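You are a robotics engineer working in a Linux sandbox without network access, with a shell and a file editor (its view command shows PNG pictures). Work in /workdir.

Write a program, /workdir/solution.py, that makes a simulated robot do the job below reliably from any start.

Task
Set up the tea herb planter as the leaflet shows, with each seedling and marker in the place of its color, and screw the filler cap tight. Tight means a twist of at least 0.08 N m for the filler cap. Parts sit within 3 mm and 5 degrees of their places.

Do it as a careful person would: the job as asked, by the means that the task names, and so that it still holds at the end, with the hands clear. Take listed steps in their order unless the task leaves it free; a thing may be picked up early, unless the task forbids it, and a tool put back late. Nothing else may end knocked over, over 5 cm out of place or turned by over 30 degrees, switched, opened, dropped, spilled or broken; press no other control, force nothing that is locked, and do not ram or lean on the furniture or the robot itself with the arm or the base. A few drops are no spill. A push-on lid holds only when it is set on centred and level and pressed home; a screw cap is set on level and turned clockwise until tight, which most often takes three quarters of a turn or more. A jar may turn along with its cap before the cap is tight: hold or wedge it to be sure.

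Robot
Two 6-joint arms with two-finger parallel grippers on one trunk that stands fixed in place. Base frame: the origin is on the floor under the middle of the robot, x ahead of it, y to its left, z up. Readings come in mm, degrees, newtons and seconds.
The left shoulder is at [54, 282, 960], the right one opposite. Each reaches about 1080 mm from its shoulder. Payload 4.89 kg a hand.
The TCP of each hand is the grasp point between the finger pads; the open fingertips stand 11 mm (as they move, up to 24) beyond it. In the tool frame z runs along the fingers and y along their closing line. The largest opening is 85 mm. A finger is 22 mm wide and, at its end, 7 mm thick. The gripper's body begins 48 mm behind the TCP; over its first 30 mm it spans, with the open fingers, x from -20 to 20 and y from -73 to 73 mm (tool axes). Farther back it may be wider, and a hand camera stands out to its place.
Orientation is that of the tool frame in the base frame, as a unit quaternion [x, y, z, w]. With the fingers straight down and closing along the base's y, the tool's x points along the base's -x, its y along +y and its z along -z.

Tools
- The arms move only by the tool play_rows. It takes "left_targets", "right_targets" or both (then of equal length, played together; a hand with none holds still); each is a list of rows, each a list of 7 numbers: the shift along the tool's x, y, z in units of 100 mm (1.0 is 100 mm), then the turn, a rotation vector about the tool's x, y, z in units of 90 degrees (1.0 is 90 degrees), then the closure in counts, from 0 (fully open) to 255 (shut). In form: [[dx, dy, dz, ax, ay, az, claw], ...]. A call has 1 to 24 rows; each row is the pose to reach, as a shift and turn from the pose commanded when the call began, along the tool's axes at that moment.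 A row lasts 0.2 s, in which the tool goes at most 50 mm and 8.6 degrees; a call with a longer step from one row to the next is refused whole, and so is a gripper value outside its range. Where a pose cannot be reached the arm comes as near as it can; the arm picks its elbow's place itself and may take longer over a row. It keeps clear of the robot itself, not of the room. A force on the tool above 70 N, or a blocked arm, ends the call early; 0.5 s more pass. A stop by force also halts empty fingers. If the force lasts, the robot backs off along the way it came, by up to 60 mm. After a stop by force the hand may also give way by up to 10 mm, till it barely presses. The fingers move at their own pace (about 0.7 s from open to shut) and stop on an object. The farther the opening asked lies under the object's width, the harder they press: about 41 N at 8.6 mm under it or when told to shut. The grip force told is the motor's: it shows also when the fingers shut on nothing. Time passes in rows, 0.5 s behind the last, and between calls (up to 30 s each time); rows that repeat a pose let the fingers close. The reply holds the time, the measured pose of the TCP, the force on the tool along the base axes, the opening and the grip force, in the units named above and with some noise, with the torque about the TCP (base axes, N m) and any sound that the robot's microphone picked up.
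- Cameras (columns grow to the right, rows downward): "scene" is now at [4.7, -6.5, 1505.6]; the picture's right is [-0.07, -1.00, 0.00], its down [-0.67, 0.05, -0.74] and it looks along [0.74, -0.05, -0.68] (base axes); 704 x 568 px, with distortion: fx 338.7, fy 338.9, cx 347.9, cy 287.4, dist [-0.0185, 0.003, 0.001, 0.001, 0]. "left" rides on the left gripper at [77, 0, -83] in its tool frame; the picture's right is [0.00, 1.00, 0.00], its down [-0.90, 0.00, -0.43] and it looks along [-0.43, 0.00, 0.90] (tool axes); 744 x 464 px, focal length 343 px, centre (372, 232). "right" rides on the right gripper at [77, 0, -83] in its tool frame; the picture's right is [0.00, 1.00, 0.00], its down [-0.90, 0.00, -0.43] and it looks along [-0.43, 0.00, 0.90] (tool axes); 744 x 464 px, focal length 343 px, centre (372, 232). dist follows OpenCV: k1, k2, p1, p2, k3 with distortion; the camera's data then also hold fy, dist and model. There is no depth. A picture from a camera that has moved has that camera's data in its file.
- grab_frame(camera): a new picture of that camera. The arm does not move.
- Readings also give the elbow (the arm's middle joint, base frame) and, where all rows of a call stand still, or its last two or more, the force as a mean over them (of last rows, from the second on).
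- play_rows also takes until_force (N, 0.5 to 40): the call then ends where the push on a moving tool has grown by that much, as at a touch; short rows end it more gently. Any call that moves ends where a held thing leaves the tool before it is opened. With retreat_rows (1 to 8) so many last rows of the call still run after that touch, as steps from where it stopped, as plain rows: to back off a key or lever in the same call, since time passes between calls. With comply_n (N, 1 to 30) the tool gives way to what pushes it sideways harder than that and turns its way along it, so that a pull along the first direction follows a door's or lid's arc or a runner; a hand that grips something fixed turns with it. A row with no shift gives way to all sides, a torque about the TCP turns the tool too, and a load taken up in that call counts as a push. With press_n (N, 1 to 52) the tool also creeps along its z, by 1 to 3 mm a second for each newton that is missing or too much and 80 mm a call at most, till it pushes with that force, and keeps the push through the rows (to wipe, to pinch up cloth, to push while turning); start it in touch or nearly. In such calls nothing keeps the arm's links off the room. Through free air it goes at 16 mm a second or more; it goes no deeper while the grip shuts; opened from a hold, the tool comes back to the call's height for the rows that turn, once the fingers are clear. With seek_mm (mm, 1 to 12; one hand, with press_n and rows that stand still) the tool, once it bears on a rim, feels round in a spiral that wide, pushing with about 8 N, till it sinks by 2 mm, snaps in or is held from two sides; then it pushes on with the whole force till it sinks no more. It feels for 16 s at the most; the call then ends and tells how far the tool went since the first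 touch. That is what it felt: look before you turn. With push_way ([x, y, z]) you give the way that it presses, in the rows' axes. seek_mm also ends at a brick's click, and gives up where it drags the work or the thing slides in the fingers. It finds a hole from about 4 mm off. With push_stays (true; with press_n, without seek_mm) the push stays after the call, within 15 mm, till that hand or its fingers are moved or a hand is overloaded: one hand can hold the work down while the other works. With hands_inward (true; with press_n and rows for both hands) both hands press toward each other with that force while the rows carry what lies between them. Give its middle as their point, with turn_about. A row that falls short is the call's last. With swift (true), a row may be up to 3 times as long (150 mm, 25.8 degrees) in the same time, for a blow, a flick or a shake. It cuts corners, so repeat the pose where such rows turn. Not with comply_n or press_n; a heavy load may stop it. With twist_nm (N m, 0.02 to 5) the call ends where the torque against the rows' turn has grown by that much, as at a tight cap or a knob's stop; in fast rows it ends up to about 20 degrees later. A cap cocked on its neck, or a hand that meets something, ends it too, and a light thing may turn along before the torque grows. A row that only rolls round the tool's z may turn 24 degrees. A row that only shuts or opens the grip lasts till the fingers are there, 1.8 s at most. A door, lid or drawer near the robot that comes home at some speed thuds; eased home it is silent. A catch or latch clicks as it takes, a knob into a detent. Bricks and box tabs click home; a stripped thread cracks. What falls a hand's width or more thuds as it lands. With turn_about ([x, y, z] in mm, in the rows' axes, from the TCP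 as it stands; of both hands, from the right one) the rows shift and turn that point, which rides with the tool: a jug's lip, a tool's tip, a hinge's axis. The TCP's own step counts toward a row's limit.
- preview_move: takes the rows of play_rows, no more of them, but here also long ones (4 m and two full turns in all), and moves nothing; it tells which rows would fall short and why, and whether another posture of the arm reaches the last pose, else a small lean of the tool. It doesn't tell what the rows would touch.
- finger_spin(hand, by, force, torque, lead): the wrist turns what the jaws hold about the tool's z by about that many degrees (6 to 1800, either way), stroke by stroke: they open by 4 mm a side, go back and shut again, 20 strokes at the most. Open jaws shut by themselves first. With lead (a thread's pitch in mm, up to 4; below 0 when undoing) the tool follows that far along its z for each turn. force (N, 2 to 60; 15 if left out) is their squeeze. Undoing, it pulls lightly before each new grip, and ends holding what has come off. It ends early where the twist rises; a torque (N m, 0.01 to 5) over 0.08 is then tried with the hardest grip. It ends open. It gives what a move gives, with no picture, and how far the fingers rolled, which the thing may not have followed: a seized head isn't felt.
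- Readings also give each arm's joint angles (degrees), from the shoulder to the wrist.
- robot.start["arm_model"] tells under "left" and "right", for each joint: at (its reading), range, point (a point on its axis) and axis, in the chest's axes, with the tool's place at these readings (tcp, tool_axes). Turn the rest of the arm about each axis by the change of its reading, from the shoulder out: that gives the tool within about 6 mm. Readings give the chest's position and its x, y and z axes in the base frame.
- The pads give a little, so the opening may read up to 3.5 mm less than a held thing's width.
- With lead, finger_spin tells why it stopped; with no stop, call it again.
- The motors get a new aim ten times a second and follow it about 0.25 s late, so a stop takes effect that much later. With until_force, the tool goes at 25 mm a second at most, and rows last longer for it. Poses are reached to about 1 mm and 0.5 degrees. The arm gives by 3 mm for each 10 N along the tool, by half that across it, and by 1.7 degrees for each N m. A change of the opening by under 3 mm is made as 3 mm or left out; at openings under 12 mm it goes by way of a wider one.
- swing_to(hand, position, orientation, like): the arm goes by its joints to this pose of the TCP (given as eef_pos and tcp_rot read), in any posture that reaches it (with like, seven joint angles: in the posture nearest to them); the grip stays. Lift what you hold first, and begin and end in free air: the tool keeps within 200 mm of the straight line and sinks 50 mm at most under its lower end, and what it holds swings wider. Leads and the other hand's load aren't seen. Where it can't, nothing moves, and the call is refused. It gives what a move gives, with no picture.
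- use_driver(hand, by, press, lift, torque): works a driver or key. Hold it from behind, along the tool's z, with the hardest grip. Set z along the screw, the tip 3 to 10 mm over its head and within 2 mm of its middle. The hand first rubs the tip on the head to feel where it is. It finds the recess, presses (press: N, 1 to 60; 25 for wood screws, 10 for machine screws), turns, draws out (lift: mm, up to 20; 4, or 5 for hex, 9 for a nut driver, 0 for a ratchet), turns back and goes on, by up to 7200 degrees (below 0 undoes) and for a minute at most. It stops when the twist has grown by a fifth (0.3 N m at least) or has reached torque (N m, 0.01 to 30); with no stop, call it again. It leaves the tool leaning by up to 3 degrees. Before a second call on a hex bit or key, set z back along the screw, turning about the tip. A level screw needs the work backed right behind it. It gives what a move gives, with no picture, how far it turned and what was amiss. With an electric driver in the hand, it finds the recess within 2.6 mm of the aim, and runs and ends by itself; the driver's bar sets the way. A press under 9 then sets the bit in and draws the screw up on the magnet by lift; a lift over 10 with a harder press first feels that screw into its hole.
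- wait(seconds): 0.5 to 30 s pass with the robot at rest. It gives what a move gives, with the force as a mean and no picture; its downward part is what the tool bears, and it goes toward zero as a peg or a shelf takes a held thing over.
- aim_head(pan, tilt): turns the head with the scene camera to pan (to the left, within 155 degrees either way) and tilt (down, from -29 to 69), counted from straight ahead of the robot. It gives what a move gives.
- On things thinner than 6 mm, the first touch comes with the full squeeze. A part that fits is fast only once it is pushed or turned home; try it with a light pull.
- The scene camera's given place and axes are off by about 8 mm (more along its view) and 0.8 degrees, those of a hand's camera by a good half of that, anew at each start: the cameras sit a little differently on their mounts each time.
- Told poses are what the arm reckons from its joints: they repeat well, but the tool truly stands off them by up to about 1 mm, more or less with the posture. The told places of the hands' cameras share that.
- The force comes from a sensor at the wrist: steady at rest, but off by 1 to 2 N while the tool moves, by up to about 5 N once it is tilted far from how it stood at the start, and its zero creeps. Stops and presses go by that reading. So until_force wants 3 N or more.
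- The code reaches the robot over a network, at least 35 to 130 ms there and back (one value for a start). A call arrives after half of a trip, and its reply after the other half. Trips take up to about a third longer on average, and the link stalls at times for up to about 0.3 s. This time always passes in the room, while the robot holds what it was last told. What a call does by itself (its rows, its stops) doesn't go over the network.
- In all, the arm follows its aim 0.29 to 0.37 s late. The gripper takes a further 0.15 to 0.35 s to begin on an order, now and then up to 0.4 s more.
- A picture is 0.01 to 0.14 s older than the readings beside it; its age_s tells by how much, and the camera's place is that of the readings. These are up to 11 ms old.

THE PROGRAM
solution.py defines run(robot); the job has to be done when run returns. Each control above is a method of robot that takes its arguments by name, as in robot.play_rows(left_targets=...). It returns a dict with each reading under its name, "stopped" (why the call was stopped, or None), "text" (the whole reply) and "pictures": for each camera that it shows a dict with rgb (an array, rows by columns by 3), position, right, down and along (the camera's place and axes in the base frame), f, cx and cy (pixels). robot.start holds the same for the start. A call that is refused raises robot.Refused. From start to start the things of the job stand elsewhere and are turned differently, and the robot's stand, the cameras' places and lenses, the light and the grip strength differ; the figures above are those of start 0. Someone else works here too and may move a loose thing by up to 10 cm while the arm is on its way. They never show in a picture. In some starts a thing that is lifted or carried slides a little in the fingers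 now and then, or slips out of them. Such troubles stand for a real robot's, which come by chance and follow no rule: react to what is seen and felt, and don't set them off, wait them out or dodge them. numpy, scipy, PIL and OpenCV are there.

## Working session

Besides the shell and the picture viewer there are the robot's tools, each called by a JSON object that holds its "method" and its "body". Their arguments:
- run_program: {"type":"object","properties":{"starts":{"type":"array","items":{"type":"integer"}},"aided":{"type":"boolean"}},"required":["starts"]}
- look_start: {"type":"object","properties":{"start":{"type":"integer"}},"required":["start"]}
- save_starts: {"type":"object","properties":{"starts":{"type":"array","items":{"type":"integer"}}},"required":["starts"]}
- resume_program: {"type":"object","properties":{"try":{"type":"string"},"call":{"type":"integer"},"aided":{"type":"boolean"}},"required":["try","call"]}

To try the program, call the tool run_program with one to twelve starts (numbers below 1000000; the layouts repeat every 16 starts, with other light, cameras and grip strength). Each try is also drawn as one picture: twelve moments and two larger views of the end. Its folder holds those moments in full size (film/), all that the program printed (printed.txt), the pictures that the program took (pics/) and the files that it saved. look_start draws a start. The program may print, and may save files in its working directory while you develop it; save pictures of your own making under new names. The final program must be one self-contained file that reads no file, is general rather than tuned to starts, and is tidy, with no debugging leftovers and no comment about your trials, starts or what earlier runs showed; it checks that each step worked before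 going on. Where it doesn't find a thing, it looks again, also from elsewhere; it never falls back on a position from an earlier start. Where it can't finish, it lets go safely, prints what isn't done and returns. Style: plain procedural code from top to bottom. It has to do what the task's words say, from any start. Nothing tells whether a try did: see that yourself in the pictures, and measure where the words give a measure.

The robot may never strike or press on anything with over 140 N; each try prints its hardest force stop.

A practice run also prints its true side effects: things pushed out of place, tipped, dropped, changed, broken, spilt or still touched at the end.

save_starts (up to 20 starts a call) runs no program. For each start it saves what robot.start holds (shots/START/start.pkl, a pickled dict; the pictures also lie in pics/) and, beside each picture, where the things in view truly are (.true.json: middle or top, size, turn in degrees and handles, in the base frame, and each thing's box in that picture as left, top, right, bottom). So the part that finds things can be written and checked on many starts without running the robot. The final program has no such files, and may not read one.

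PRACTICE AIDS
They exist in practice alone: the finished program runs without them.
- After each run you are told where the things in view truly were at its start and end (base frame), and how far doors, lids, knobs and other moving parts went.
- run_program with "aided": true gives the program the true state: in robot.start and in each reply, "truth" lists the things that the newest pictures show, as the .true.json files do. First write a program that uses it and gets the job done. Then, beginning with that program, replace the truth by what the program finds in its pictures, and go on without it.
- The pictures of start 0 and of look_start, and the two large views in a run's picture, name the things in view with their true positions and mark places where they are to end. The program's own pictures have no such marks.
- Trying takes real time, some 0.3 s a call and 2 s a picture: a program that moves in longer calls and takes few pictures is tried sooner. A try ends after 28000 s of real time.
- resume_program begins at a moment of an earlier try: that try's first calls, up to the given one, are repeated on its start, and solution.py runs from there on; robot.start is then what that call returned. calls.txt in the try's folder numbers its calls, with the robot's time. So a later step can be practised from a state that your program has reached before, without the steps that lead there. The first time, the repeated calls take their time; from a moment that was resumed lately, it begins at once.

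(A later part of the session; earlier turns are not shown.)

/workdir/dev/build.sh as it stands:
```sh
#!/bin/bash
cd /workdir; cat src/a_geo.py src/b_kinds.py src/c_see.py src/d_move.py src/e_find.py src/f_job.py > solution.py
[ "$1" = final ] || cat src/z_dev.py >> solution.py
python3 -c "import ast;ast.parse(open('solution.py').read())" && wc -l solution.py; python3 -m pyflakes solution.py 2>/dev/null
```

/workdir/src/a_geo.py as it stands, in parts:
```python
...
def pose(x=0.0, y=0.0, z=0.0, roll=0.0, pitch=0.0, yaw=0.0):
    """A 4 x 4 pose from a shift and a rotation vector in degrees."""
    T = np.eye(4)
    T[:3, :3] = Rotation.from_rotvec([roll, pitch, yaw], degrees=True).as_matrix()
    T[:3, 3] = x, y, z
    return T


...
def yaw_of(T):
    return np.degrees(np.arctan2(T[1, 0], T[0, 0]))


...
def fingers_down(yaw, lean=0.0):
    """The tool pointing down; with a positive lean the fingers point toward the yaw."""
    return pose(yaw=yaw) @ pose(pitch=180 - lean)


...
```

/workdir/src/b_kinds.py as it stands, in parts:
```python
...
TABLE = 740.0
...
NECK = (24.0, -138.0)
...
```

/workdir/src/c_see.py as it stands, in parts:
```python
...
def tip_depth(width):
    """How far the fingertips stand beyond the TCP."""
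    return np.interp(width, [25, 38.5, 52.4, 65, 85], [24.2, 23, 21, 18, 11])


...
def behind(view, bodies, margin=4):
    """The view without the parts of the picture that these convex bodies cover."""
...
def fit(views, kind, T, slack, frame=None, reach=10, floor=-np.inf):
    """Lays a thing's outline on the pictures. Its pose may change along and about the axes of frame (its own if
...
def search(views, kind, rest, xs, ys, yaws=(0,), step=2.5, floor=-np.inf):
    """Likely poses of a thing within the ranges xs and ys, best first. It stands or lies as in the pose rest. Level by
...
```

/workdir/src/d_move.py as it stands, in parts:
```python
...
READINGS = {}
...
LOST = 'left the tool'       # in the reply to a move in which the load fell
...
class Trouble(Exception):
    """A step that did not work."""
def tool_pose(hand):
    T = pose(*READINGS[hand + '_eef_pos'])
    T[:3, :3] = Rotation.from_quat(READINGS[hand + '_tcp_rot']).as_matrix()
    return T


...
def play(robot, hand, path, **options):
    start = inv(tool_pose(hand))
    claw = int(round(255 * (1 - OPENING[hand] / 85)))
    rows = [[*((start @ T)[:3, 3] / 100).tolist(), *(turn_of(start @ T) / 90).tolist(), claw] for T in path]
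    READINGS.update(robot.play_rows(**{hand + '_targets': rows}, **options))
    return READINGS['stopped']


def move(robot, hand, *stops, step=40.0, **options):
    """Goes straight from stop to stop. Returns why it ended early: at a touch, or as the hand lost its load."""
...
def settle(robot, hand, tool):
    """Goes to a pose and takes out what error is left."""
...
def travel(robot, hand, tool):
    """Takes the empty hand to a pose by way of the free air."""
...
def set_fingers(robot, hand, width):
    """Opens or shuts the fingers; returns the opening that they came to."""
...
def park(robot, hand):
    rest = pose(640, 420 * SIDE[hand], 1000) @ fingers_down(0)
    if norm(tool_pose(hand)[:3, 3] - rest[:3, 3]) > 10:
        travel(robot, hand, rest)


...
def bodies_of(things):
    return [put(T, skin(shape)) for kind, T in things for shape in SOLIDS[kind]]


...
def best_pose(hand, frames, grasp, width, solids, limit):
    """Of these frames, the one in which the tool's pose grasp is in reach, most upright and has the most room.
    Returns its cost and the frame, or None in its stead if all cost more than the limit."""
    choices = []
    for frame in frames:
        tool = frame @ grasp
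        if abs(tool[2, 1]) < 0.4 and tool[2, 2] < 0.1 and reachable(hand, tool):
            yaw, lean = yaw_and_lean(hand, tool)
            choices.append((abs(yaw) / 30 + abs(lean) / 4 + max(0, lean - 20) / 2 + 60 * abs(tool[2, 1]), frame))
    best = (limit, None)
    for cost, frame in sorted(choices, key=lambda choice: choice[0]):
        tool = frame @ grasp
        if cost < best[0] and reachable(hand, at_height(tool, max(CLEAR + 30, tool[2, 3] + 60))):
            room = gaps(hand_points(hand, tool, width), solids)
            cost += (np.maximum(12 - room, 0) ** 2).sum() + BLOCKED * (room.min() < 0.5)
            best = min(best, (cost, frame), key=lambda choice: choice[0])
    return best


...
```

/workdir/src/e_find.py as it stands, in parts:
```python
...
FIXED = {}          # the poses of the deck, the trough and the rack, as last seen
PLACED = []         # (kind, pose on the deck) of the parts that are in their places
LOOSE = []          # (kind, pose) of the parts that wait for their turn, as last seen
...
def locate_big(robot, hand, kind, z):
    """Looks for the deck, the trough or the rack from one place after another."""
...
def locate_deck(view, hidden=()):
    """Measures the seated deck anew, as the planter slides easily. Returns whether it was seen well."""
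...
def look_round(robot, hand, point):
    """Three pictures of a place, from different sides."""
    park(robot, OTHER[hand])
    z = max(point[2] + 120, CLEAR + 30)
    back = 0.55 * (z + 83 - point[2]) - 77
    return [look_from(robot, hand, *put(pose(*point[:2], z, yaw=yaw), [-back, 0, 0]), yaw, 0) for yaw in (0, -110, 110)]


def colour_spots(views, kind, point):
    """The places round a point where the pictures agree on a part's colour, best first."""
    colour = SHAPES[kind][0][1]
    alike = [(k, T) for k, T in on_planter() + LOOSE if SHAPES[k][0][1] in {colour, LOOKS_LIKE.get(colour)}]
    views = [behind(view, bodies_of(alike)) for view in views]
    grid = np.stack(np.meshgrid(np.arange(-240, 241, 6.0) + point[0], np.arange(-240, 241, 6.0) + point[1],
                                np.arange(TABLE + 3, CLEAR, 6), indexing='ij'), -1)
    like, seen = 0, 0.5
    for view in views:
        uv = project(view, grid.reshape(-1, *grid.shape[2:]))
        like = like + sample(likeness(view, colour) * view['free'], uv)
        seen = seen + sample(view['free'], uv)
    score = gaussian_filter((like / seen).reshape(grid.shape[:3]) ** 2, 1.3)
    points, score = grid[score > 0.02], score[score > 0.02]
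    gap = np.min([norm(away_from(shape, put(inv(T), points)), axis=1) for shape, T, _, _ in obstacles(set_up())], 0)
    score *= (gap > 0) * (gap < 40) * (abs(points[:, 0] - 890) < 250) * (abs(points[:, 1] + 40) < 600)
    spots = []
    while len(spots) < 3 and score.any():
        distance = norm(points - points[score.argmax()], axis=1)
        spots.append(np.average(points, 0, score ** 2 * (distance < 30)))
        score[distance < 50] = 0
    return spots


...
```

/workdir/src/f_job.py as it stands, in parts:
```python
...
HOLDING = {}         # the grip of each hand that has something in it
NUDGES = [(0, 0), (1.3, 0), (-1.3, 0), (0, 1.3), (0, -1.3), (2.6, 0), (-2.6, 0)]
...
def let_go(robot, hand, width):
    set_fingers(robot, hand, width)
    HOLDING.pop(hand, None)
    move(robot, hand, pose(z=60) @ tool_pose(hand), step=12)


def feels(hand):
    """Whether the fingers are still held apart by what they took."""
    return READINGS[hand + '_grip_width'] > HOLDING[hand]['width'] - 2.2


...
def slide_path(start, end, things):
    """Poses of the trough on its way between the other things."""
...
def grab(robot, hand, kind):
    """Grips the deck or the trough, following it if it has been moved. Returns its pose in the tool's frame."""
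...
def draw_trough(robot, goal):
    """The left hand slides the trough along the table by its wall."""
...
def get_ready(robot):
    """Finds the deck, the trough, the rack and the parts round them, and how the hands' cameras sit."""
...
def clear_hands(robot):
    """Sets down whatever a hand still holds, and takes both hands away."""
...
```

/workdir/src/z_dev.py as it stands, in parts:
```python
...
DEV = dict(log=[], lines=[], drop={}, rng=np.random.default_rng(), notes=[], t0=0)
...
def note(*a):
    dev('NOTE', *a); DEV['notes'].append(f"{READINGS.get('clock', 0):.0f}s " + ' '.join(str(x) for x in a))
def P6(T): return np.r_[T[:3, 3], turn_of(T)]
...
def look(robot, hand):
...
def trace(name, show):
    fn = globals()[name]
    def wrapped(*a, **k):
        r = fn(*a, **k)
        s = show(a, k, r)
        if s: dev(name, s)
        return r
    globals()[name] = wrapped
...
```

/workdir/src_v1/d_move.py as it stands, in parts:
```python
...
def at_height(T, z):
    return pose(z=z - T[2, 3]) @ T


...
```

```bash
cd /workdir; cat src/f_job.py src/z_dev.py
```

```text
# ---------------------------------------------------------------- taking and setting down

HOLDING = {}         # the grip of each hand that has something in it
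NUDGES = [(0, 0), (1.3, 0), (-1.3, 0), (0, 1.3), (0, -1.3), (2.6, 0), (-2.6, 0)]
SEATED_SHARE = {'dome': 0.2, 'cap': 0.4}        # these show little of their outlines on the deck


def grip_pose(grip, lean):
    """The tool's pose in the frame of the thing that it holds."""
    c, s = np.cos(np.radians(lean)), np.sin(np.radians(lean))
    pad = pose(-np.sign(s) * max(0, 8 * abs(s) + 11 * c - grip['beyond']), 0, 8 * c + 11 * abs(s))
    return grip['at'] @ pad @ fingers_down(0, lean) @ pose(z=8 - tip_depth(grip['width']))


def plan_move(hand, kind, T, goals=()):
    """The best way for a hand to take a thing at T and to bring it to one of the goals, or None."""
    name = kind.split()[-1]
    turns = [pose(yaw=yaw) for yaw in ([0] if name in BIG + ['marker'] else range(-180, 180, 15))]
    starts, ends = [T @ turn for turn in turns], [goal @ turn for goal in goals for turn in turns]
    solids = obstacles([(k, U) for k, U in set_up() + LOOSE if k != kind or k not in BIG])
    limit, plan = BLOCKED, None
    for grip in GRIPS[name]:
        for lean in grip['leans']:
            grasp, left = grip_pose(grip, lean), limit - grip['cost']
            cost, start = best_pose(hand, starts, grasp, grip['wide'], solids, left)
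            if start is not None:
                more, goal = best_pose(hand, ends, grasp, grip['loose'], solids, left - cost) if goals else (0, start)
                if goal is not None:
                    limit = grip['cost'] + cost + more
                    plan = {'hand': hand, 'kind': kind, 'grip': grip, 'grasp': grasp, 'start': start, 'goal': goal}
    return plan


def free_spots(T):
    """Bare places on the table, the nearest to a pose first."""
    solids = obstacles(set_up()[1:] + LOOSE)
    disc = np.vstack([lathe((radius, 10)) for radius in (10, 25, 40, 55)])
    spots = [pose(x, y, TABLE) for x in range(740, 901, 40) for y in range(-520, 481, 40)]
    spots = [spot for spot in spots if gaps(put(spot, disc), solids).min() > 5]
    return sorted(spots, key=lambda spot: norm(spot[:2, 3] - T[:2, 3]))[:8]


def next_move(hand, kind, T, seat):
    """A part goes to its seat if it can. One that has fallen over is stood up first, or else laid to be taken better."""
    name, upright = kind.split()[-1], tilt_of(T) < 15
    stands = 0 in RESTS[name]
    seats = [FIXED['deck'] @ seat @ pose(yaw=yaw) for yaw in ([0, 180] if name == 'marker' and not upright else [0])]
    lying = [pose(yaw=yaw) @ pose(pitch=-RESTS[name][stands]) @ pose(yaw=side) @ pose(z=-25)
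             for yaw in (-30, 30) for side in ([0, 180] if name == 'marker' else [0])]
    stages = ['seat', 'lay'] if not stands else ['seat', 'stand', 'lay'] if upright else ['stand', 'lay']
    for stage in stages:
        goals = seats if stage == 'seat' else free_spots(T)
        if stage == 'lay':
            goals = [resting(kind, spot @ way_round, TABLE) for spot in goals for way_round in lying]
        for hand in (hand, OTHER[hand]):
            plan = plan_move(hand, kind, T, goals)
            if plan is not None:
                return dict(plan, to_seat=stage == 'seat')
    raise Trouble(f'there is no way to take the {kind} where it is')


def take(robot, plan):
    """Grips a thing if it is still where it was. Returns its pose in the tool's frame, or None."""
    hand, kind, grip, grasp = plan['hand'], plan['kind'], plan['grip'], plan['grasp']
    if tool_pose(hand)[2, 3] < CLEAR:
        move(robot, hand, at_height(tool_pose(hand), CLEAR + 30), step=25)
    set_fingers(robot, hand, grip['wide'])
    travel(robot, hand, pose(z=55) @ plan['start'] @ grasp)
    view = look(robot, hand)
    T, share = refit([view], kind, plan['start'], 8)
    if share < 0.5:
        return None
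    home = hand if kind in BIG else home_of(kind)
    LOOSE.extend([(k, U) for k, U in find_parts([view], home, T)
                  if all(norm(U[:2, 3] - V[:2, 3]) > 12 for _, V in LOOSE) and norm(U[:3, 3] - middle_of(kind, T)) > 55])
    tool = T @ grasp
    if gaps(hand_points(hand, tool, grip['wide']), obstacles(LOOSE)).min() < 0.5:
        return None
    settle(robot, hand, pose(z=55) @ tool)
    if not move(robot, hand, tool, step=5, until_force=4):
        HOLDING[hand] = grip
        if -2.2 < set_fingers(robot, hand, grip['hold']) - grip['width'] < 3:
            held = inv(tool_pose(hand)) @ T
            return pose(y=-(held @ grip['at'])[1, 3]) @ held
    let_go(robot, hand, grip['wide'])
    return None


def let_go(robot, hand, width):
    set_fingers(robot, hand, width)
    HOLDING.pop(hand, None)
    move(robot, hand, pose(z=60) @ tool_pose(hand), step=12)


def feels(hand):
    """Whether the fingers are still held apart by what they took."""
    return READINGS[hand + '_grip_width'] > HOLDING[hand]['width'] - 2.2


def unseen(kind):
    """Stand-ins for the parts that were not seen, apart from one of this kind, so that a load is carried over them."""
    missing = {home_of(k) for k in KIT['left'] + KIT['right']
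               if still_wanted(k) > sum(other == k for other, _ in LOOSE) + (k == kind)}
    return [('table', pose(z=TABLE + 53)) if side == 'left' else ('rack', pose(z=88) @ FIXED['rack']) for side in missing]


def bring(robot, plan, held):
    """Carries a part over its goal, and measures the deck there. Returns the goal, or None if the part was lost."""
    hand, kind, goal = plan['hand'], plan['kind'], plan['goal']
    load = np.vstack(bodies_of([(kind, held)]))
    for _ in range(4):
        stopped = carry(robot, hand, goal @ inv(held), load, obstacles(set_up() + LOOSE + unseen(kind)))
        view = look(robot, hand)
        T = view['tool'] @ held
        if not feels(hand) or ('seedling' in kind and cover([view], kind, T, np.zeros((1, 3)), T[2, 3] + 49)[0] < 0.25):
            return None
        if not stopped and not plan['to_seat']:
            return goal
        if not stopped:
            before = FIXED['deck']
            moved = None if locate_deck(view, [(kind, T)]) else find_big([view], 'deck', TABLE + 80)
            if moved is not None:
                FIXED['deck'], FIXED['trough'] = moved, moved @ pose(z=-80)
            goal = FIXED['deck'] @ inv(before) @ goal
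            if norm((goal - T)[:2, 3]) < 6:
                return goal
    return None


def lower(robot, hand, tool, offsets):
    """Feels its way down to a pose, trying beside it where it is held up. Returns whether it got there."""
    above = tool_pose(hand)[2, 3]
    for dx, dy in offsets:
        goal = pose(dx, dy, HOLDING[hand]['short']) @ tool
        move(robot, hand, at_height(tool_pose(hand), above), step=10)
        settle(robot, hand, at_height(goal, above))
        stopped = move(robot, hand, goal, step=2, until_force=4)
        if LOST in stopped or not feels(hand) or tool_pose(hand)[2, 3] < goal[2, 3] + 8:
            return True
    return False


def sits(view, kind, T):
    """Whether the picture shows a part at that pose."""
    seen, share = refit([view], kind, T, 6)
    return share > SEATED_SHARE.get(kind, 0.5) and norm((seen - T)[:3, 3]) < (5 if kind in SEATED_SHARE else 2.6)


def place(robot, kind, seat):
    """Brings one part of a kind to its seat on the deck, and goes after it if it is moved or falls on the way."""
    hand = home_of(kind)
    survey(robot, hand, kind)
    ways = [(norm((FIXED['deck'] @ seat - T)[:2, 3]), n) for n, (k, T) in enumerate(LOOSE) if k == kind]
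    if ways:
        T = LOOSE.pop(min(ways)[1])[1]
    else:
        hand, T = hunt(robot, hand, kind, [])
    for _ in range(10):
        if norm((FIXED['deck'] @ seat - T)[:3, 3]) < 2.6 and tilt_of(T) < 6:
            break
        plan = next_move(hand, kind, T, seat)
        hand = plan['hand']
        park(robot, OTHER[hand])
        held = take(robot, plan)
        if held is not None:
            goal = bring(robot, plan, held)
            down = goal is not None and lower(robot, hand, goal @ inv(held), NUDGES if plan['to_seat'] else NUDGES[:1])
            if goal is not None and plan['to_seat'] and not down:
                if bring(robot, dict(plan, goal=plan['start'], to_seat=False), held) is not None:
                    lower(robot, hand, plan['start'] @ inv(held), NUDGES)
            T = tool_pose(hand) @ held
            let_go(robot, hand, plan['grip']['loose'])
            if down and plan['to_seat'] and sits(look(robot, hand), kind, goal):
                break
        hand, T = hunt(robot, hand, kind, [middle_of(kind, T), middle_of(kind, plan['start'])])
    else:
        raise Trouble(f'the {kind} does not get into its place')
    PLACED.append((kind, seat))


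# ---------------------------------------------------------------- the steps

def slide_path(start, end, things):
    """Poses of the trough on its way between the other things."""
    points = np.vstack(bodies_of(things))[:, :2]
    path = []
    for k in np.linspace(0, 1, 11)[1:]:
        x, y = start[:2, 3] + k * (end[:2, 3] - start[:2, 3])
        yaw = yaw_of(start) + min(1, 1.5 * k) * (yaw_of(end) - yaw_of(start))
        choices = []
        for dy in range(-40, 41, 4):
            for turn in (0, -3, 3, -6, 6):
                T = pose(x, y + dy, TABLE, yaw=yaw + turn)
                gap = (abs((points - T[:2, 3]) @ T[:2, :2]) - [65, 180]).max(1).min()
                jump = norm((put(T, [-63, 150, 0]) - put((path or [start])[-1], [-63, 150, 0]))[1:])
                choices.append((max(0, 14 - gap) ** 2 + abs(dy) / 10 + abs(turn) / 2 + jump / 8, len(choices), T))
        path.append(min(choices)[2])
    return path


def make_room_for_handle(robot):
    """Draws the deck forward by its handle's ends, where the trough stands too near for a grip on its faces."""
    tool = FIXED['deck'] @ pose(51, 0, 6 + tip_depth(70)) @ fingers_down(0)
    set_fingers(robot, 'right', 85)
    travel(robot, 'right', pose(z=50) @ tool)
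    if not move(robot, 'right', tool, step=5, until_force=4):
        set_fingers(robot, 'right', 66)
        move(robot, 'right', pose(-28) @ tool, step=5)
        FIXED['deck'] = pose(-28) @ FIXED['deck']
    let_go(robot, 'right', 85)


def grab(robot, hand, kind):
    """Grips the deck or the trough, following it if it has been moved. Returns its pose in the tool's frame."""
    for _ in range(4):
        plan = plan_move(hand, kind, FIXED[kind])
        if plan is None and kind == 'deck':
            make_room_for_handle(robot)
            plan = plan_move(hand, kind, FIXED[kind])
        held = None if plan is None else take(robot, plan)
        if held is not None:
            return held
        locate_big(robot, hand, kind, FIXED[kind][2, 3])
    raise Trouble(f'the {kind} could not be taken')


def draw_trough(robot, goal):
    """The left hand slides the trough along the table by its wall."""
    held = grab(robot, 'left', 'trough')
    start = tool_pose('left') @ held
    path = slide_path(start, goal, LOOSE + [('rack', FIXED['rack'])])
    move(robot, 'left', *[at_height(T, start[2, 3]) @ inv(held) for T in path], step=12)
    FIXED['trough'] = tool_pose('left') @ held
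    let_go(robot, 'left', HOLDING['left']['loose'])


def seat_deck(robot, held):
    """The right hand lowers the deck onto the trough while the left one watches."""
    trough = FIXED['trough']
    travel(robot, 'left', trough @ pose(31, 168, 240) @ fingers_down(0, -10))
    move(robot, 'right', trough @ pose(45, -65, 80 + 36) @ inv(held), step=15)
    view = behind(look(robot, 'left'), bodies_of([('deck', tool_pose('right') @ held)]), 6)
    trough, share = fit([view], 'trough', trough, [5, 5, 0.5, 0, 0, 2])
    if share < 0.5:
        raise Trouble('the trough is not where it was drawn')
    goal = trough @ pose(z=80 + 14)
    settle(robot, 'right', goal @ inv(held))
    deck, share = fit([look(robot, 'left')], 'deck', goal, [5, 5, 5, 2, 1, 2])
    tool = goal @ inv(deck) @ tool_pose('right')
    for dx, dy in NUDGES:
        settle(robot, 'right', pose(dx, dy) @ tool)
        move(robot, 'right', pose(dx, dy, -15) @ tool, step=1.5, until_force=5)
        if tool[2, 3] - tool_pose('right')[2, 3] > 11:
            break
    else:
        raise Trouble('the deck does not go onto the trough')
    let_go(robot, 'right', HOLDING['right']['loose'])
    FIXED['deck'] = trough @ pose(z=80)
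    park(robot, 'right')
    if not locate_deck(look(robot, 'left')):
        raise Trouble('the deck does not sit on the trough')


def put_deck_on(robot):
    """The trough stands too far off for the work to come: one hand lifts the deck, the other draws the trough
    into its place, and the deck goes on it there."""
    park(robot, 'left')
    held = grab(robot, 'right', 'deck')
    lying = tool_pose('right') @ held
    goal = pose(max(lying[0, 3], 765), lying[1, 3], TABLE, yaw=yaw_of(lying))
    aside = slide_path(FIXED['trough'], goal, LOOSE + [('rack', FIXED['rack'])])[-1] @ pose(0, -65, 80 + 36)
    tool = aside @ inv(held)
    move(robot, 'right', at_height(tool_pose('right'), tool[2, 3]), tool, step=12)
    FIXED['deck'] = aside
    draw_trough(robot, goal)
    seat_deck(robot, held)


def screw_cap_tight(robot):
    """The left hand holds the planter down while the right one turns the cap."""
    park(robot, 'right')
    set_fingers(robot, 'left', 0)
    press = FIXED['deck'] @ pose(-18, 102, tip_depth(0)) @ fingers_down(-90)
    travel(robot, 'left', pose(z=4) @ press)
    play(robot, 'left', [tool_pose('left')] * 8, press_n=15, push_stays=True)
    set_fingers(robot, 'right', 58)
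    grip = pose(*NECK, 21 + tip_depth(45)) @ fingers_down(0)
    travel(robot, 'right', FIXED['deck'] @ pose(z=70) @ grip)
    locate_deck(look(robot, 'right'))
    settle(robot, 'right', FIXED['deck'] @ pose(z=25) @ grip)
    move(robot, 'right', FIXED['deck'] @ grip, step=4, until_force=4)
    for _ in range(3):
        READINGS.update(robot.finger_spin(hand='right', by=900, force=20, torque=0.16, lead=3))
        if 'torque asked' in (READINGS['stopped'] or ''):
            break
    else:
        raise Trouble('the cap does not get tight')
    PLACED[-1] = ('cap', pose(*NECK, 4.5))
    let_go(robot, 'right', 58)
    look(robot, 'right')
    park(robot, 'right')


def get_ready(robot):
    """Finds the deck, the trough, the rack and the parts round them, and how the hands' cameras sit."""
    study_deck(robot, 'right')
    locate_big(robot, 'right', 'trough', TABLE)
    locate_big(robot, 'right', 'rack', TABLE)
    survey(robot, 'right', 'gauge')
    study_deck(robot, 'left')
    survey(robot, 'left', 'pot')


def clear_hands(robot):
    """Sets down whatever a hand still holds, and takes both hands away."""
    for hand in ('right', 'left'):
        try:
            if hand in HOLDING:
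                move(robot, hand, at_height(tool_pose(hand), TABLE + 40), step=4, until_force=4)
                let_go(robot, hand, HOLDING[hand]['wide'])
            park(robot, hand)
        except (Trouble, robot.Refused) as trouble:
            print(f'The {hand} hand is not clear: {trouble}')


def run(robot):
    READINGS.update(robot.start)
    try:
        get_ready(robot)
        put_deck_on(robot)
        place(robot, 'strainer', pose(*NECK, -16))
        place(robot, 'cap', pose(*NECK, 11.5))
        screw_cap_tight(robot)
        for y in ROWS[::-1]:
            place(robot, 'pot', pose(8, y, -40))
        for herb, y in zip(HERBS, ROWS):
            place(robot, herb + ' seedling', pose(8, y, -36))
        for y in ROWS[::-1]:
            place(robot, 'dome', pose(8, y, 2.5))
        for herb, y in zip(HERBS, ROWS):
            place(robot, herb + ' marker', pose(-44, y, -22))
        place(robot, 'gauge', pose(*GAUGE_HOLE, -61.5))
    except (Trouble, robot.Refused) as trouble:
        left_out = [kind for kind in dict.fromkeys(KIT['left'] + KIT['right']) if still_wanted(kind)]
        print(f'Not done: {trouble}. Not in place: {", ".join(left_out)}.')
    clear_hands(robot)


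# ================= development hooks =================
import sys, pickle, time, traceback
np.set_printoptions(precision=1, suppress=True, linewidth=160)
DEV = dict(log=[], lines=[], drop={}, rng=np.random.default_rng(), notes=[], t0=0)
def dev(*a):
    DEV['lines'].append(f"{READINGS.get('clock', 0):6.1f} " + ' '.join(str(x) for x in a))
def note(*a):
    dev('NOTE', *a); DEV['notes'].append(f"{READINGS.get('clock', 0):.0f}s " + ' '.join(str(x) for x in a))
def P6(T): return np.r_[T[:3, 3], turn_of(T)]
def P5(T): return np.r_[T[:3, 3], tilt_of(T), np.degrees(np.arctan2(T[1, 2], T[0, 2]))].round().astype(int)
def short(x):
    if isinstance(x, np.ndarray) and x.shape == (4, 4): return str(P6(x))
    if isinstance(x, (float, np.floating)): return f'{x:.2f}'
    if isinstance(x, (tuple, list)): return '(' + ' '.join(short(y) for y in x[:9]) + ')'
    return str(x)[:60]
def look(robot, hand):
    r = robot.grab_frame(camera=hand); picture = r['pictures'][hand]
    f = sys._getframe(1); names = []; loc = f.f_locals
    while f and f.f_code.co_name != 'run':
        names.append(f.f_code.co_name + (':' + f.f_locals['kind'] if isinstance(f.f_locals.get('kind'), str) else '')); f = f.f_back
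    DEV['log'].append(dict(n=len(DEV['log']), tag=[n for n in names if not n.startswith(('look_', 'wrapped', '<'))][0], hand=hand, pic={k: v for k, v in picture.items() if k != 'rgb'},
        read={k: v for k, v in READINGS.items() if k.startswith(hand) or k == 'clock'}, truth=r.get('truth'), mount=MOUNT[hand], held=loc.get('held'), plan=loc.get('plan'), goal=loc.get('goal'),
        fixed=dict(FIXED), placed=list(PLACED), loose=list(LOOSE)))
    dev('look', DEV['log'][-1]['n'], hand, DEV['log'][-1]['tag'], 'w', READINGS[hand + '_grip_width'], 'gf', READINGS[hand + '_grip_force'])
    return make_view(picture, hand, READINGS[hand + '_eef_pos'], READINGS[hand + '_grip_width'])
def trace(name, show):
    fn = globals()[name]
    def wrapped(*a, **k):
        r = fn(*a, **k)
        s = show(a, k, r)
        if s: dev(name, s)
        return r
    globals()[name] = wrapped
def caller(): return sys._getframe(3).f_code.co_name
trace('play', lambda a, k, r: (r or k) and f"{a[1]} {list(k)} z {READINGS[a[1] + '_eef_pos'][2]} of {a[2][-1][2, 3]:.1f} F {READINGS[a[1] + '_contact_force']} {(r or '')[:60]}")
trace('play', lambda a, k, r: r and LOST in r and note('fell', a[1], READINGS[a[1] + '_eef_pos']))
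trace('set_fingers', lambda a, k, r: f"{a[1]} {a[2]} -> {r} gf {READINGS[a[1] + '_grip_force']}")
trace('calibrate', lambda a, k, r: f"{a[0]} {short(r)} {short(MOUNT[a[0]])}")
trace('plan_move', lambda a, k, r: f"{a[0]} {a[1]} at {P5(a[2])} " + ('none' if r is None else f"w{r['grip']['width']} {yaw_and_lean(a[0], r['start'] @ r['grasp'])} -> {P5(r['goal'])} {yaw_and_lean(a[0], r['goal'] @ r['grasp'])}"))
trace('locate_deck', lambda a, k, r: f"{r} {short(FIXED['deck'])}")
trace('take', lambda a, k, r: f"{a[1]['kind']} {short(r)}" if r is not None else note('not taken', a[1]['kind']))
trace('sits', lambda a, k, r: not r and note('does not sit', a[1]))
trace('lower', lambda a, k, r: not r and note('stuck'))
trace('survey', lambda a, k, r: ' '.join(f"{k[:3]}{k.split()[-1][0]}{T[0,3]:.0f},{T[1,3]:.0f}" for k, T in LOOSE if k in KIT[a[1]]))
trace('refit', lambda a, k, r: caller() in ('take', 'sits') and f"{caller()} {a[1]} share {r[1]:.2f} moved {(r[0] - a[2])[:3, 3]}")
trace('fit', lambda a, k, r: caller() in ('locate_deck', 'seat_deck') and f"{a[1]} share {r[1]:.2f} moved {short(inv(a[2]) @ r[0])}")
trace('cover', lambda a, k, r: caller() == 'bring' and f"{r[0]:.2f}")
trace('colour_spots', lambda a, k, r: short(r))
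trace('any_pose', lambda a, k, r: f"{a[1]} point {a[2]} -> {P5(r[0])} {r[1]:.2f}")
trace('hunt', lambda a, k, r: note('found', a[2], P5(r[1])))
real_carry, real_move = carry, move
def carry(robot, hand, tool, load, solids):
    kind = sys._getframe(1).f_locals['kind']; name = kind.split()[-1]
    if not DEV['drop'].get(name) or DEV.get('dropped') == len(PLACED) or not sys._getframe(1).f_locals['plan']['to_seat']:
        return real_carry(robot, hand, tool, load, solids)
    DEV['drop'][name] -= 1; DEV['dropped'] = len(PLACED)
    def dropping(robot, hand, *stops, **k):
        globals()['move'] = real_move
        pts = np.array([tool_pose(hand)[:3, 3]] + [T[:3, 3] for T in stops]); s = np.cumsum(norm(np.diff(pts, axis=0), axis=1))
        at = DEV['rng'].uniform(0.15, 1) * s[-1]; n = int(np.searchsorted(s, at))
        end = pose(*(pts[n] - pts[n + 1]) * (s[n] - at) / max(norm(pts[n] - pts[n + 1]), 1e-6)) @ stops[n]
        real_move(robot, hand, *stops[:n], end, **k)
        grip = HOLDING[hand]; OPENING[hand] = grip['width'] + 8
        play(robot, hand, [pose(*np.r_[DEV['rng'].normal(0, 2, 2), 0]) @ end] * 2)
        set_fingers(robot, hand, grip['hold'])
        note('DROP', kind, put(end, load)[load[:, 2].argmax()].round().astype(int))
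        return LOST
    globals()['move'] = dropping
    return real_carry(robot, hand, tool, load, solids)
real_run = run
def run(robot):
    t0 = time.process_time()
    try:
        real_run(robot)
    except Exception:
        print(traceback.format_exc()[-900:])
    pickle.dump(DEV['log'], open('log.pkl', 'wb')); open('trace.txt', 'w').write('\n'.join(DEV['lines']) + '\n')
    print('placed', len(PLACED), 'cpu', round(time.process_time() - t0), '; '.join(DEV['notes']))
```

```bash
cd /workdir; cat dev/env.py; cat dev/t18.py; cat dev/exp.sh dev/x7.py; cat dev/sh.py; ls runs | tail -12; grep -h -i "finger_spin" runs/024*/calls.txt | cut -c1-300
```

```text
import sys,pickle,time,warnings,os,glob
for f in ('a_geo','b_kinds','c_see','d_move','e_find','f_job'): exec(open(f'/workdir/src/{f}.py').read())
np.set_printoptions(precision=1,suppress=True,linewidth=180)
def rundir(r): return sorted(glob.glob(f'/workdir/runs/{r}*'))[0] if not os.path.isdir(str(r)) else r
def getlog(run):
    run=rundir(run); L=pickle.load(open(run+'/log.pkl','rb'))
    fs=[f for f in sorted(glob.glob(run+'/pics/*.png'),key=lambda f:int(os.path.basename(f).split('_')[0])) if not os.path.basename(f).startswith('000')][-len(L):]
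    for l,f in zip(L,fs): l['file']=f
    return L
def V(l):
    h=l['hand']; MOUNT[h]=l['mount']; rgb=cv2.imread(l['file'])[:,:,::-1].copy(); FIXED.update(l['fixed']); PLACED[:]=l['placed']; LOOSE[:]=l.get('loose',[])
    v=make_view(dict(l['pic'],rgb=rgb),h,l['read'][h+'_eef_pos'],l['read'][h+'_grip_width']); v['raw']=rgb; v['tag']=f"{l['n']} {l['tag']}"; return v
def P6(T): return np.r_[T[:3,3],turn_of(T)]
def draw(view,items=(),s=2,crop=None,floor=-np.inf,mask=False,reach=3):
    im=view['raw'].copy()
    if mask:
        e=cv2.morphologyEx(view['free'],cv2.MORPH_GRADIENT,np.ones((2,2)))>0; im[e]=(0,255,255)
    im=cv2.resize(im,None,fx=s,fy=s,interpolation=cv2.INTER_CUBIC if s>1 else cv2.INTER_AREA)
    for kind,T in items:
        for u,v in (match(view,kind,T,reach,floor)[1]+.5)*s-.5: cv2.circle(im,(int(u*16),int(v*16)),20,(0,255,0),-1,cv2.LINE_AA,4)
        for _,uv,n,_ in outline(view,kind,T,floor):
            for u,v in (uv+.5)*s-.5:
                if abs(u)<1e4 and abs(v)<1e4: cv2.circle(im,(int(u*16),int(v*16)),14,(255,0,0),-1,cv2.LINE_AA,4)
    if crop is not None:
        if np.isscalar(crop):
            c=project(view,put(items[0][1],SHAPES[items[0][0]][0][0].mean(0)[None]))[0]
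            im=cv2.getRectSubPix(im,(int(crop*s),int(crop*s)),(float(c[0]*s),float(c[1]*s)))
        else: im=im[int(crop[1]*s):int(crop[1]*s)+int((crop[3]-crop[1])*s),int(crop[0]*s):int(crop[0]*s)+int((crop[2]-crop[0])*s)].copy()
    cv2.putText(im,view.get('tag',''),(4,14),0,0.5,(255,255,0),1)
    return im
def sheet(ims,cols):
    ims=list(ims)
    while len(ims)%cols: ims.append(np.zeros_like(ims[0]))
    cv2.imwrite('/workdir/v/a.png',np.vstack([np.hstack(ims[i:i+cols]) for i in range(0,len(ims),cols)])[:,:,::-1])
exec(open('/workdir/dev/env.py').read())
L=getlog(sys.argv[1]); ims=[]
hs=[l for l in L if l['tag'].startswith('hunt') and sys.argv[2] in l['tag']]
for i in range(0,len(hs),3):
    l=hs[i]; print(i//3,l['n'],round(l['read']['clock']),[(np.array(t['centre']).astype(int).tolist(),t['tilt']) for t in hs[i+2]['truth'] if sys.argv[2] in t['name']])
for i in map(int,sys.argv[3:]):
    ims+= [draw(V(l),(),0.7) for l in hs[3*i:3*i+3]]
if ims: sheet(ims,3)
#!/bin/bash
# exp.sh file: build with hooks, then replace real_run by the experiment
cd /workdir; dev/build.sh >/dev/null; cat $1 >> solution.py; python3 -m pyflakes solution.py 2>/dev/null | grep -v redefin

DEV['drop'] = dict(cap=1, pot=4, seedling=4, dome=4, marker=4, gauge=1)
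real_place = place
MISSING = []
def place(robot, kind, seat):
    if kind.split()[-1] in ('seedling', 'dome') and seat[1, 3] in MISSING: return
    try:
        real_place(robot, kind, seat)
    except Trouble as t:
        note('TROUBLE', t)
        if kind == 'cap': DEV['nocap'] = 1
        if kind == 'pot': MISSING.append(seat[1, 3])
        clear_hands(robot)
        KIT[home_of(kind)].remove(kind); DEV['dropped'] = None
        if kind not in KIT['left'] + KIT['right']: KIT['left'].append('x'); KIT['left'].pop()
real_screw = screw_cap_tight
def screw_cap_tight(robot):
    if not DEV.get('nocap'): real_screw(robot)
# sh.py run cols scale [crop=..] n n a-b
exec(open('/workdir/dev/env.py').read())
L=getlog(sys.argv[1]); ims=[]; crop=None
for a in sys.argv[4:]:
    if a.startswith('crop='): crop=list(map(int,a[5:].split(','))); continue
    if a[0].isdigit(): ns=range(int(a.split('-')[0]),int(a.split('-')[-1])+1)
    else: ns=[l['n'] for l in L if a in l['tag']]
    for n in ns:
        if n<len(L): ims.append(draw(V(L[n]),(),float(sys.argv[3]),crop))
sheet(ims,int(sys.argv[2]))
023_start10
023_start12
023_start14
023_start7
024_start1
024_start4
024_start5
024_start9
025_start2
025_start6
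026_start2
026_start6
139 304.5 s finger_spin
140 290.3 s finger_spin
137 300.3 s finger_spin
139 305.9 s finger_spin
```

```bash
cd /workdir; ls runs/024_start1 runs/026_start2; grep -n -i "rolled\|twist" -r runs/024_start1/*.txt | cut -c1-400 | head; grep -rn "rolled" runs/*/printed.txt | cut -c1-420 | tail -5; sed -n 1,60p runs/026_start2/trace.txt | cut -c1-200 | tail -32
```

```text
runs/024_start1:
calls.txt
film
film.png
log.pkl
pics
printed.txt
solution.py
trace.txt

runs/026_start2:
calls.txt
film
film.png
log.pkl
pics
printed.txt
solution.py
trace.txt
runs/006_start0/printed.txt:31:fingers rolled: 720.0
runs/007_start0/printed.txt:1:right p [758.7, -203.0, 856.4] F [0.1, -0.1, 0.5] w 67.5 gf 0.1 the twist at the wrist rose to the torque asked for ['fingers rolled: 7.0', 'strokes: 2'] [0.077, 0.997, 0.004, 0.005] [-0.01, 0.02, -0.02]
runs/012_start0/printed.txt:9:fingers rolled: 714.0
  43.5 look 14 left study_deck w 85.2 gf 0.0
  47.7 look 15 left study_deck w 85.2 gf 0.1
  47.7 calibrate left ([771.5 -53.7 756.   -0.   -0.   -6.5] 0.19) [ 2.2 -2.5  4.9  0.2 -0.1  0.1]
  52.3 look 16 left survey w 85.2 gf 0.1
  54.0 look 17 left survey w 85.2 gf 0.0
  54.0 survey strs819,335 capc919,376 potp719,180 potp722,313 potp810,272 potp803,179 domd1032,155 domd904,159 domd956,295 domd881,235
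  57.3 plan_move right deck at [772 -54 756   0 175] w12 [83.5  0. ] -> [772 -54 756   0 175] [83.5  0. ]
  59.2 set_fingers right 26 -> 25.9 gf 0.1
  64.3 look 18 right take:deck w 25.9 gf 0.0
  64.3 refit take deck share 1.00 moved [-0.1  0.1  0. ]
  70.8 play right ['until_force'] z 785.4 of 785.2 F [-0.4, 0.2, -0.2] 
  72.3 set_fingers right 0 -> 12.0 gf 26.1
  72.3 take deck [   0.9   53.5   29.4  126.8 -127.4   -0.2]
  74.6 play right [] z 872.0 of 885.5 F [0.2, 0.4, -0.2] stopped in row 8 (right hand): the held thing left the tool;
  74.6 NOTE fell right [824.8, -59.4, 872.0]
  74.6 plan_move left trough at [952 -75 740   0   0] w4 [-91.4  10. ] -> [952 -75 740   0   0] [-91.4  10. ]
  76.5 set_fingers left 30 -> 30.0 gf 0.0
  81.9 look 19 left take:trough w 30.0 gf 0.0
  81.9 refit take trough share 0.99 moved [-0.4 -1.6  0. ]
  88.4 play left ['until_force'] z 822.4 of 821.7 F [0.9, 0.0, 0.7] 
  90.1 set_fingers left 0 -> 4.0 gf 23.4
  90.1 take trough [-135.9   62.9  107.7 -122.  -122.2   10.9]
  96.9 set_fingers left 24 -> 24.0 gf 0.0
 106.4 look 20 left seat_deck w 24.0 gf 0.1
 106.4 fit trough share 1.00 moved [ 0.8  1.6  0.2  0.  -0.   0.3]
 110.6 look 21 left seat_deck w 24.0 gf 0.1
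 110.6 fit deck share 0.00 moved [ 0.  0.  0.  0.  0. -0.]
 114.6 play right ['until_force'] z 847.4 of 847.9 F [-0.1, 0.4, 0.6] 
 116.5 set_fingers right 26 -> 25.9 gf 0.1
 123.0 look 22 left seat_deck w 24.0 gf 0.1
 123.0 fit deck share 0.00 moved [-0. -0.  0.  0.  0.  0.]
 123.0 locate_deck False [774.1 -51.4 819.9   0.1   0.1  -5.3]
```

```bash
cd /workdir; cp -r src src_v2a; python3 - <<'EOF'
import re
p='src/f_job.py'; s=open(p).read()
a=s.index('def seat_deck(robot, held):'); b=s.index('def get_ready(robot):')
new='''def lift_deck(robot, goal):
    """The right hand holds the deck above the trough's goal, a little aside. Returns its pose in the tool's frame."""
    park(robot, 'left')
    held = grab(robot, 'right', 'deck')
    tool = slide_path(FIXED['trough'], goal)[-1] @ pose(0, -65, 80 + 36) @ inv(held)
    move(robot, 'right', at_height(tool_pose('right'), max(tool[2, 3], tool_pose('right')[2, 3] + 25)), tool, step=12)
    FIXED['deck'] = tool_pose('right') @ held
    return held


def seat_deck(robot, held):
    """The right hand lowers the deck onto the trough while the left one watches. Returns whether it sits there."""
    trough = FIXED['trough']
    travel(robot, 'left', trough @ pose(31, 168, 240) @ fingers_down(0, -10))
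    move(robot, 'right', trough @ pose(45, -65, 80 + 36) @ inv(held), step=15)
    FIXED['deck'] = tool_pose('right') @ held
    view = behind(look(robot, 'left'), bodies_of([('deck', FIXED['deck'])]), 6)
    trough, share = fit([view], 'trough', trough, [5, 5, 0.5, 0, 0, 2])
    if not feels('right'):
        return False
    if share < 0.5:
        locate_big(robot, 'left', 'trough', TABLE)
        return False
    goal = trough @ pose(z=80 + 14)
    settle(robot, 'right', goal @ inv(held))
    FIXED['deck'] = fit([look(robot, 'left')], 'deck', goal, [5, 5, 5, 2, 1, 2])[0]
    tool = goal @ inv(FIXED['deck']) @ tool_pose('right')
    for dx, dy in NUDGES:
        settle(robot, 'right', pose(dx, dy) @ tool)
        move(robot, 'right', pose(dx, dy, -15) @ tool, step=1.5, until_force=5)
        down = tool[2, 3] - tool_pose('right')[2, 3] > 11 and feels('right')
        if down or not feels('right'):
            break
    let_go(robot, 'right', HOLDING['right']['loose'])
    FIXED['deck'] = trough @ pose(z=80)
    park(robot, 'right')
    return down and locate_deck(look(robot, 'left'))


def put_deck_on(robot):
    """The trough stands too far off for the work to come: one hand lifts the deck, the other draws the trough
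    into its place, and the deck goes on it there."""
    goal = pose(max(FIXED['deck'][0, 3], 765), FIXED['deck'][1, 3], TABLE, yaw=yaw_of(FIXED['deck']))
    held = lift_deck(robot, goal)
    for _ in range(10):
        if 'right' not in HOLDING or not feels('right'):
            find_fallen_deck(robot)
            held = lift_deck(robot, goal)
        elif FIXED['trough'][0, 3] > goal[0, 3] + 15:
            draw_trough(robot, goal)
        elif seat_deck(robot, held):
            return
    raise Trouble('the deck does not get onto the trough')


def spin_cap(robot):
    """Turns the cap till it is tight. Returns how far it went, or 0 if it did not get tight."""
    turned = 0
    for _ in range(2):
        READINGS.update(robot.finger_spin(hand='right', by=900, force=20, torque=0.16, lead=3))
        turned += abs(READINGS['fingers rolled'])
        if 'torque asked' in (READINGS['stopped'] or ''):
            return turned
    return 0


def screw_cap_tight(robot):
    """The left hand holds the planter down while the right one turns the cap."""
    park(robot, 'right')
    set_fingers(robot, 'left', 0)
    press = FIXED['deck'] @ pose(-18, 102, tip_depth(0)) @ fingers_down(-90)
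    travel(robot, 'left', pose(z=4) @ press)
    play(robot, 'left', [tool_pose('left')] * 8, press_n=15, push_stays=True)
    set_fingers(robot, 'right', 58)
    grip = pose(*NECK, 21 + tip_depth(45)) @ fingers_down(0)
    travel(robot, 'right', FIXED['deck'] @ pose(z=70) @ grip)
    locate_deck(look(robot, 'right'))
    settle(robot, 'right', FIXED['deck'] @ pose(z=25) @ grip)
    move(robot, 'right', FIXED['deck'] @ grip, step=4, until_force=4)
    turned = spin_cap(robot)
    if turned < 270:
        raise Trouble('the cap does not get tight')
    PLACED[-1] = ('cap', pose(*NECK, 4.5))
    let_go(robot, 'right', 58)
    look(robot, 'right')
    park(robot, 'right')


'''
s=s[:a]+new+s[b:]
s=s.replace('''def slide_path(start, end, things):
    """Poses of the trough on its way between the other things."""
    points = np.vstack(bodies_of(things))[:, :2]''','''def slide_path(start, end):
    """Poses of the trough on its way between the other things."""
    points = np.vstack(bodies_of(LOOSE + [('rack', FIXED['rack'])]))[:, :2]''')
s=s.replace('''    path = slide_path(start, goal, LOOSE + [('rack', FIXED['rack'])])
    move(robot, 'left', *[at_height(T, start[2, 3]) @ inv(held) for T in path], step=12)''','''    move(robot, 'left', *[at_height(T, start[2, 3]) @ inv(held) for T in slide_path(start, goal)], step=12)''')
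s=s.replace('''        locate_big(robot, hand, kind, FIXED[kind][2, 3])
    raise Trouble(f'the {kind} could not be taken')''','''        if kind == 'deck':
            find_fallen_deck(robot)
        else:
            locate_big(robot, hand, kind, TABLE)
    raise Trouble(f'the {kind} could not be taken')''')
s=s.replace("""    if 'right' not in HOLDING or not feels('right'):
            find_fallen_deck(robot)""","""    if not feels('right'):
            find_fallen_deck(robot)""")
s=s.replace('''    return READINGS[hand + '_grip_width'] > HOLDING[hand]['width'] - 2.2''','''    return hand in HOLDING and READINGS[hand + '_grip_width'] > HOLDING[hand]['width'] - 2.2''')
s=s.replace('''        if not feels('right'):
            find_fallen_deck(robot)''','''        if not feels('right'):
            HOLDING.pop('right', None)
            find_fallen_deck(robot)''')
# approach square to the closing line
s=s.replace('''    settle(robot, hand, pose(z=55) @ tool)
    if not move(robot, hand, tool, step=5, until_force=4):''','''    settle(robot, hand, pose(*55 * ([0, 0, 1] - tool[2, 1] * tool[:3, 1])) @ tool)
    if not move(robot, hand, tool, step=5, until_force=4):''')
s=s.replace('''        if not stopped and not plan['to_seat']:
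            return goal''','''        if not stopped and (not plan['to_seat'] or view['tool'][2, 2] > -0.5):     # a level hand sees the deck badly
            return goal''')
open(p,'w').write(s)
p='src/e_find.py'; s=open(p).read()
s=s.replace('''def colour_spots(views''','''def find_fallen_deck(robot):
    """Finds the deck wherever it has got to: on the table, on the trough or leaning against it."""
    for x, y in (FIXED['deck'][:2, 3], (780, -200), (780, 100)):
        views = look_round(robot, 'right', np.array([x, y, TABLE + 100]))
        fits = [(None, 0.6)]
        for z, tilts in ((16, [0]), (50, [-30, 30]), (85, [0, -15, 15])):
            for guess in search(views, 'deck', pose(z=TABLE + z), (600, 1100), (-400, 300), range(-60, 61, 4), 4)[:1]:
                for tilt in tilts:
                    T = guess @ pose(pitch=tilt)
                    for reach in (24, 12):
                        T, share = fit(views, 'deck', T, [20, 20, 20, 5, 15, 5], reach=reach)
                    fits.append((T, share))
        T, _ = max(fits, key=lambda f: f[1])
        if T is not None:
            FIXED['deck'] = T
            return
    raise Trouble('the deck is nowhere to be seen')


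def colour_spots(views''')
open(p,'w').write(s)
p='src/d_move.py'; s=open(p).read()
s=s.replace("abs(tool[2, 1]) < 0.4 and","abs(tool[2, 1]) < 0.6 and")
open(p,'w').write(s)
p='src/z_dev.py'; s=open(p).read()
s=s.replace("real_carry, real_move = carry, move","""trace('spin_cap', lambda a, k, r: f"{r} z {READINGS['right_eef_pos'][2]}")
trace('find_fallen_deck', lambda a, k, r: note('deck at', P6(FIXED['deck'])))
real_carry, real_move = carry, move""")
open(p,'w').write(s)
EOF
sed -n '/^def put_deck_on/,/^def spin/p' src/f_job.py; dev/build.sh
```

```text
def put_deck_on(robot):
    """The trough stands too far off for the work to come: one hand lifts the deck, the other draws the trough
    into its place, and the deck goes on it there."""
    goal = pose(max(FIXED['deck'][0, 3], 765), FIXED['deck'][1, 3], TABLE, yaw=yaw_of(FIXED['deck']))
    held = lift_deck(robot, goal)
    for _ in range(10):
        if not feels('right'):
            HOLDING.pop('right', None)
            find_fallen_deck(robot)
            held = lift_deck(robot, goal)
        elif FIXED['trough'][0, 3] > goal[0, 3] + 15:
            draw_trough(robot, goal)
        elif seat_deck(robot, held):
            return
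    raise Trouble('the deck does not get onto the trough')


def spin_cap(robot):
1323 solution.py
```

```bash
cd /workdir; cat > dev/x8.py <<'EOF'

def real_run(robot):
    READINGS.update(robot.start)
    get_ready(robot)
    plain = move
    todo = list(PHASES[int(abs(robot.start['left_eef_pos'][0]) * 10) % len(PHASES)])
    def dropping(robot, hand, *stops, **k):
        who = sys._getframe(1).f_code.co_name
        if todo and who == todo[0] and 'right' in HOLDING and hand in HOLDING:
            todo.pop(0)
            n = max(1, int(len(stops) * DEV['rng'].uniform(0.3, 1)))
            f = DEV['rng'].uniform(0.3, 1); a = stops[n - 2] if n > 1 else tool_pose(hand)
            plain(robot, hand, *stops[:n - 1], pose(*(stops[n - 1] - a)[:3, 3] * (f - 1)) @ stops[n - 1], **k)
            set_fingers(robot, 'right', 24); set_fingers(robot, 'right', 0)
            note('DROP', who, tool_pose('right')[:3, 3], FIXED['trough'][:2, 3])
            return LOST
        return plain(robot, hand, *stops, **k)
    globals()['move'] = dropping
    try:
        put_deck_on(robot)
        note('done', P6(FIXED['deck']))
    except (Trouble, robot.Refused) as t:
        note('TROUBLE', t)
    globals()['move'] = plain
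    clear_hands(robot)
PHASES = [('lift_deck', 'draw_trough', 'seat_deck'), ('draw_trough', 'seat_deck', 'lift_deck'), ('seat_deck', 'settle')]
EOF
dev/exp.sh dev/x8.py
```

```text
(no output)
```

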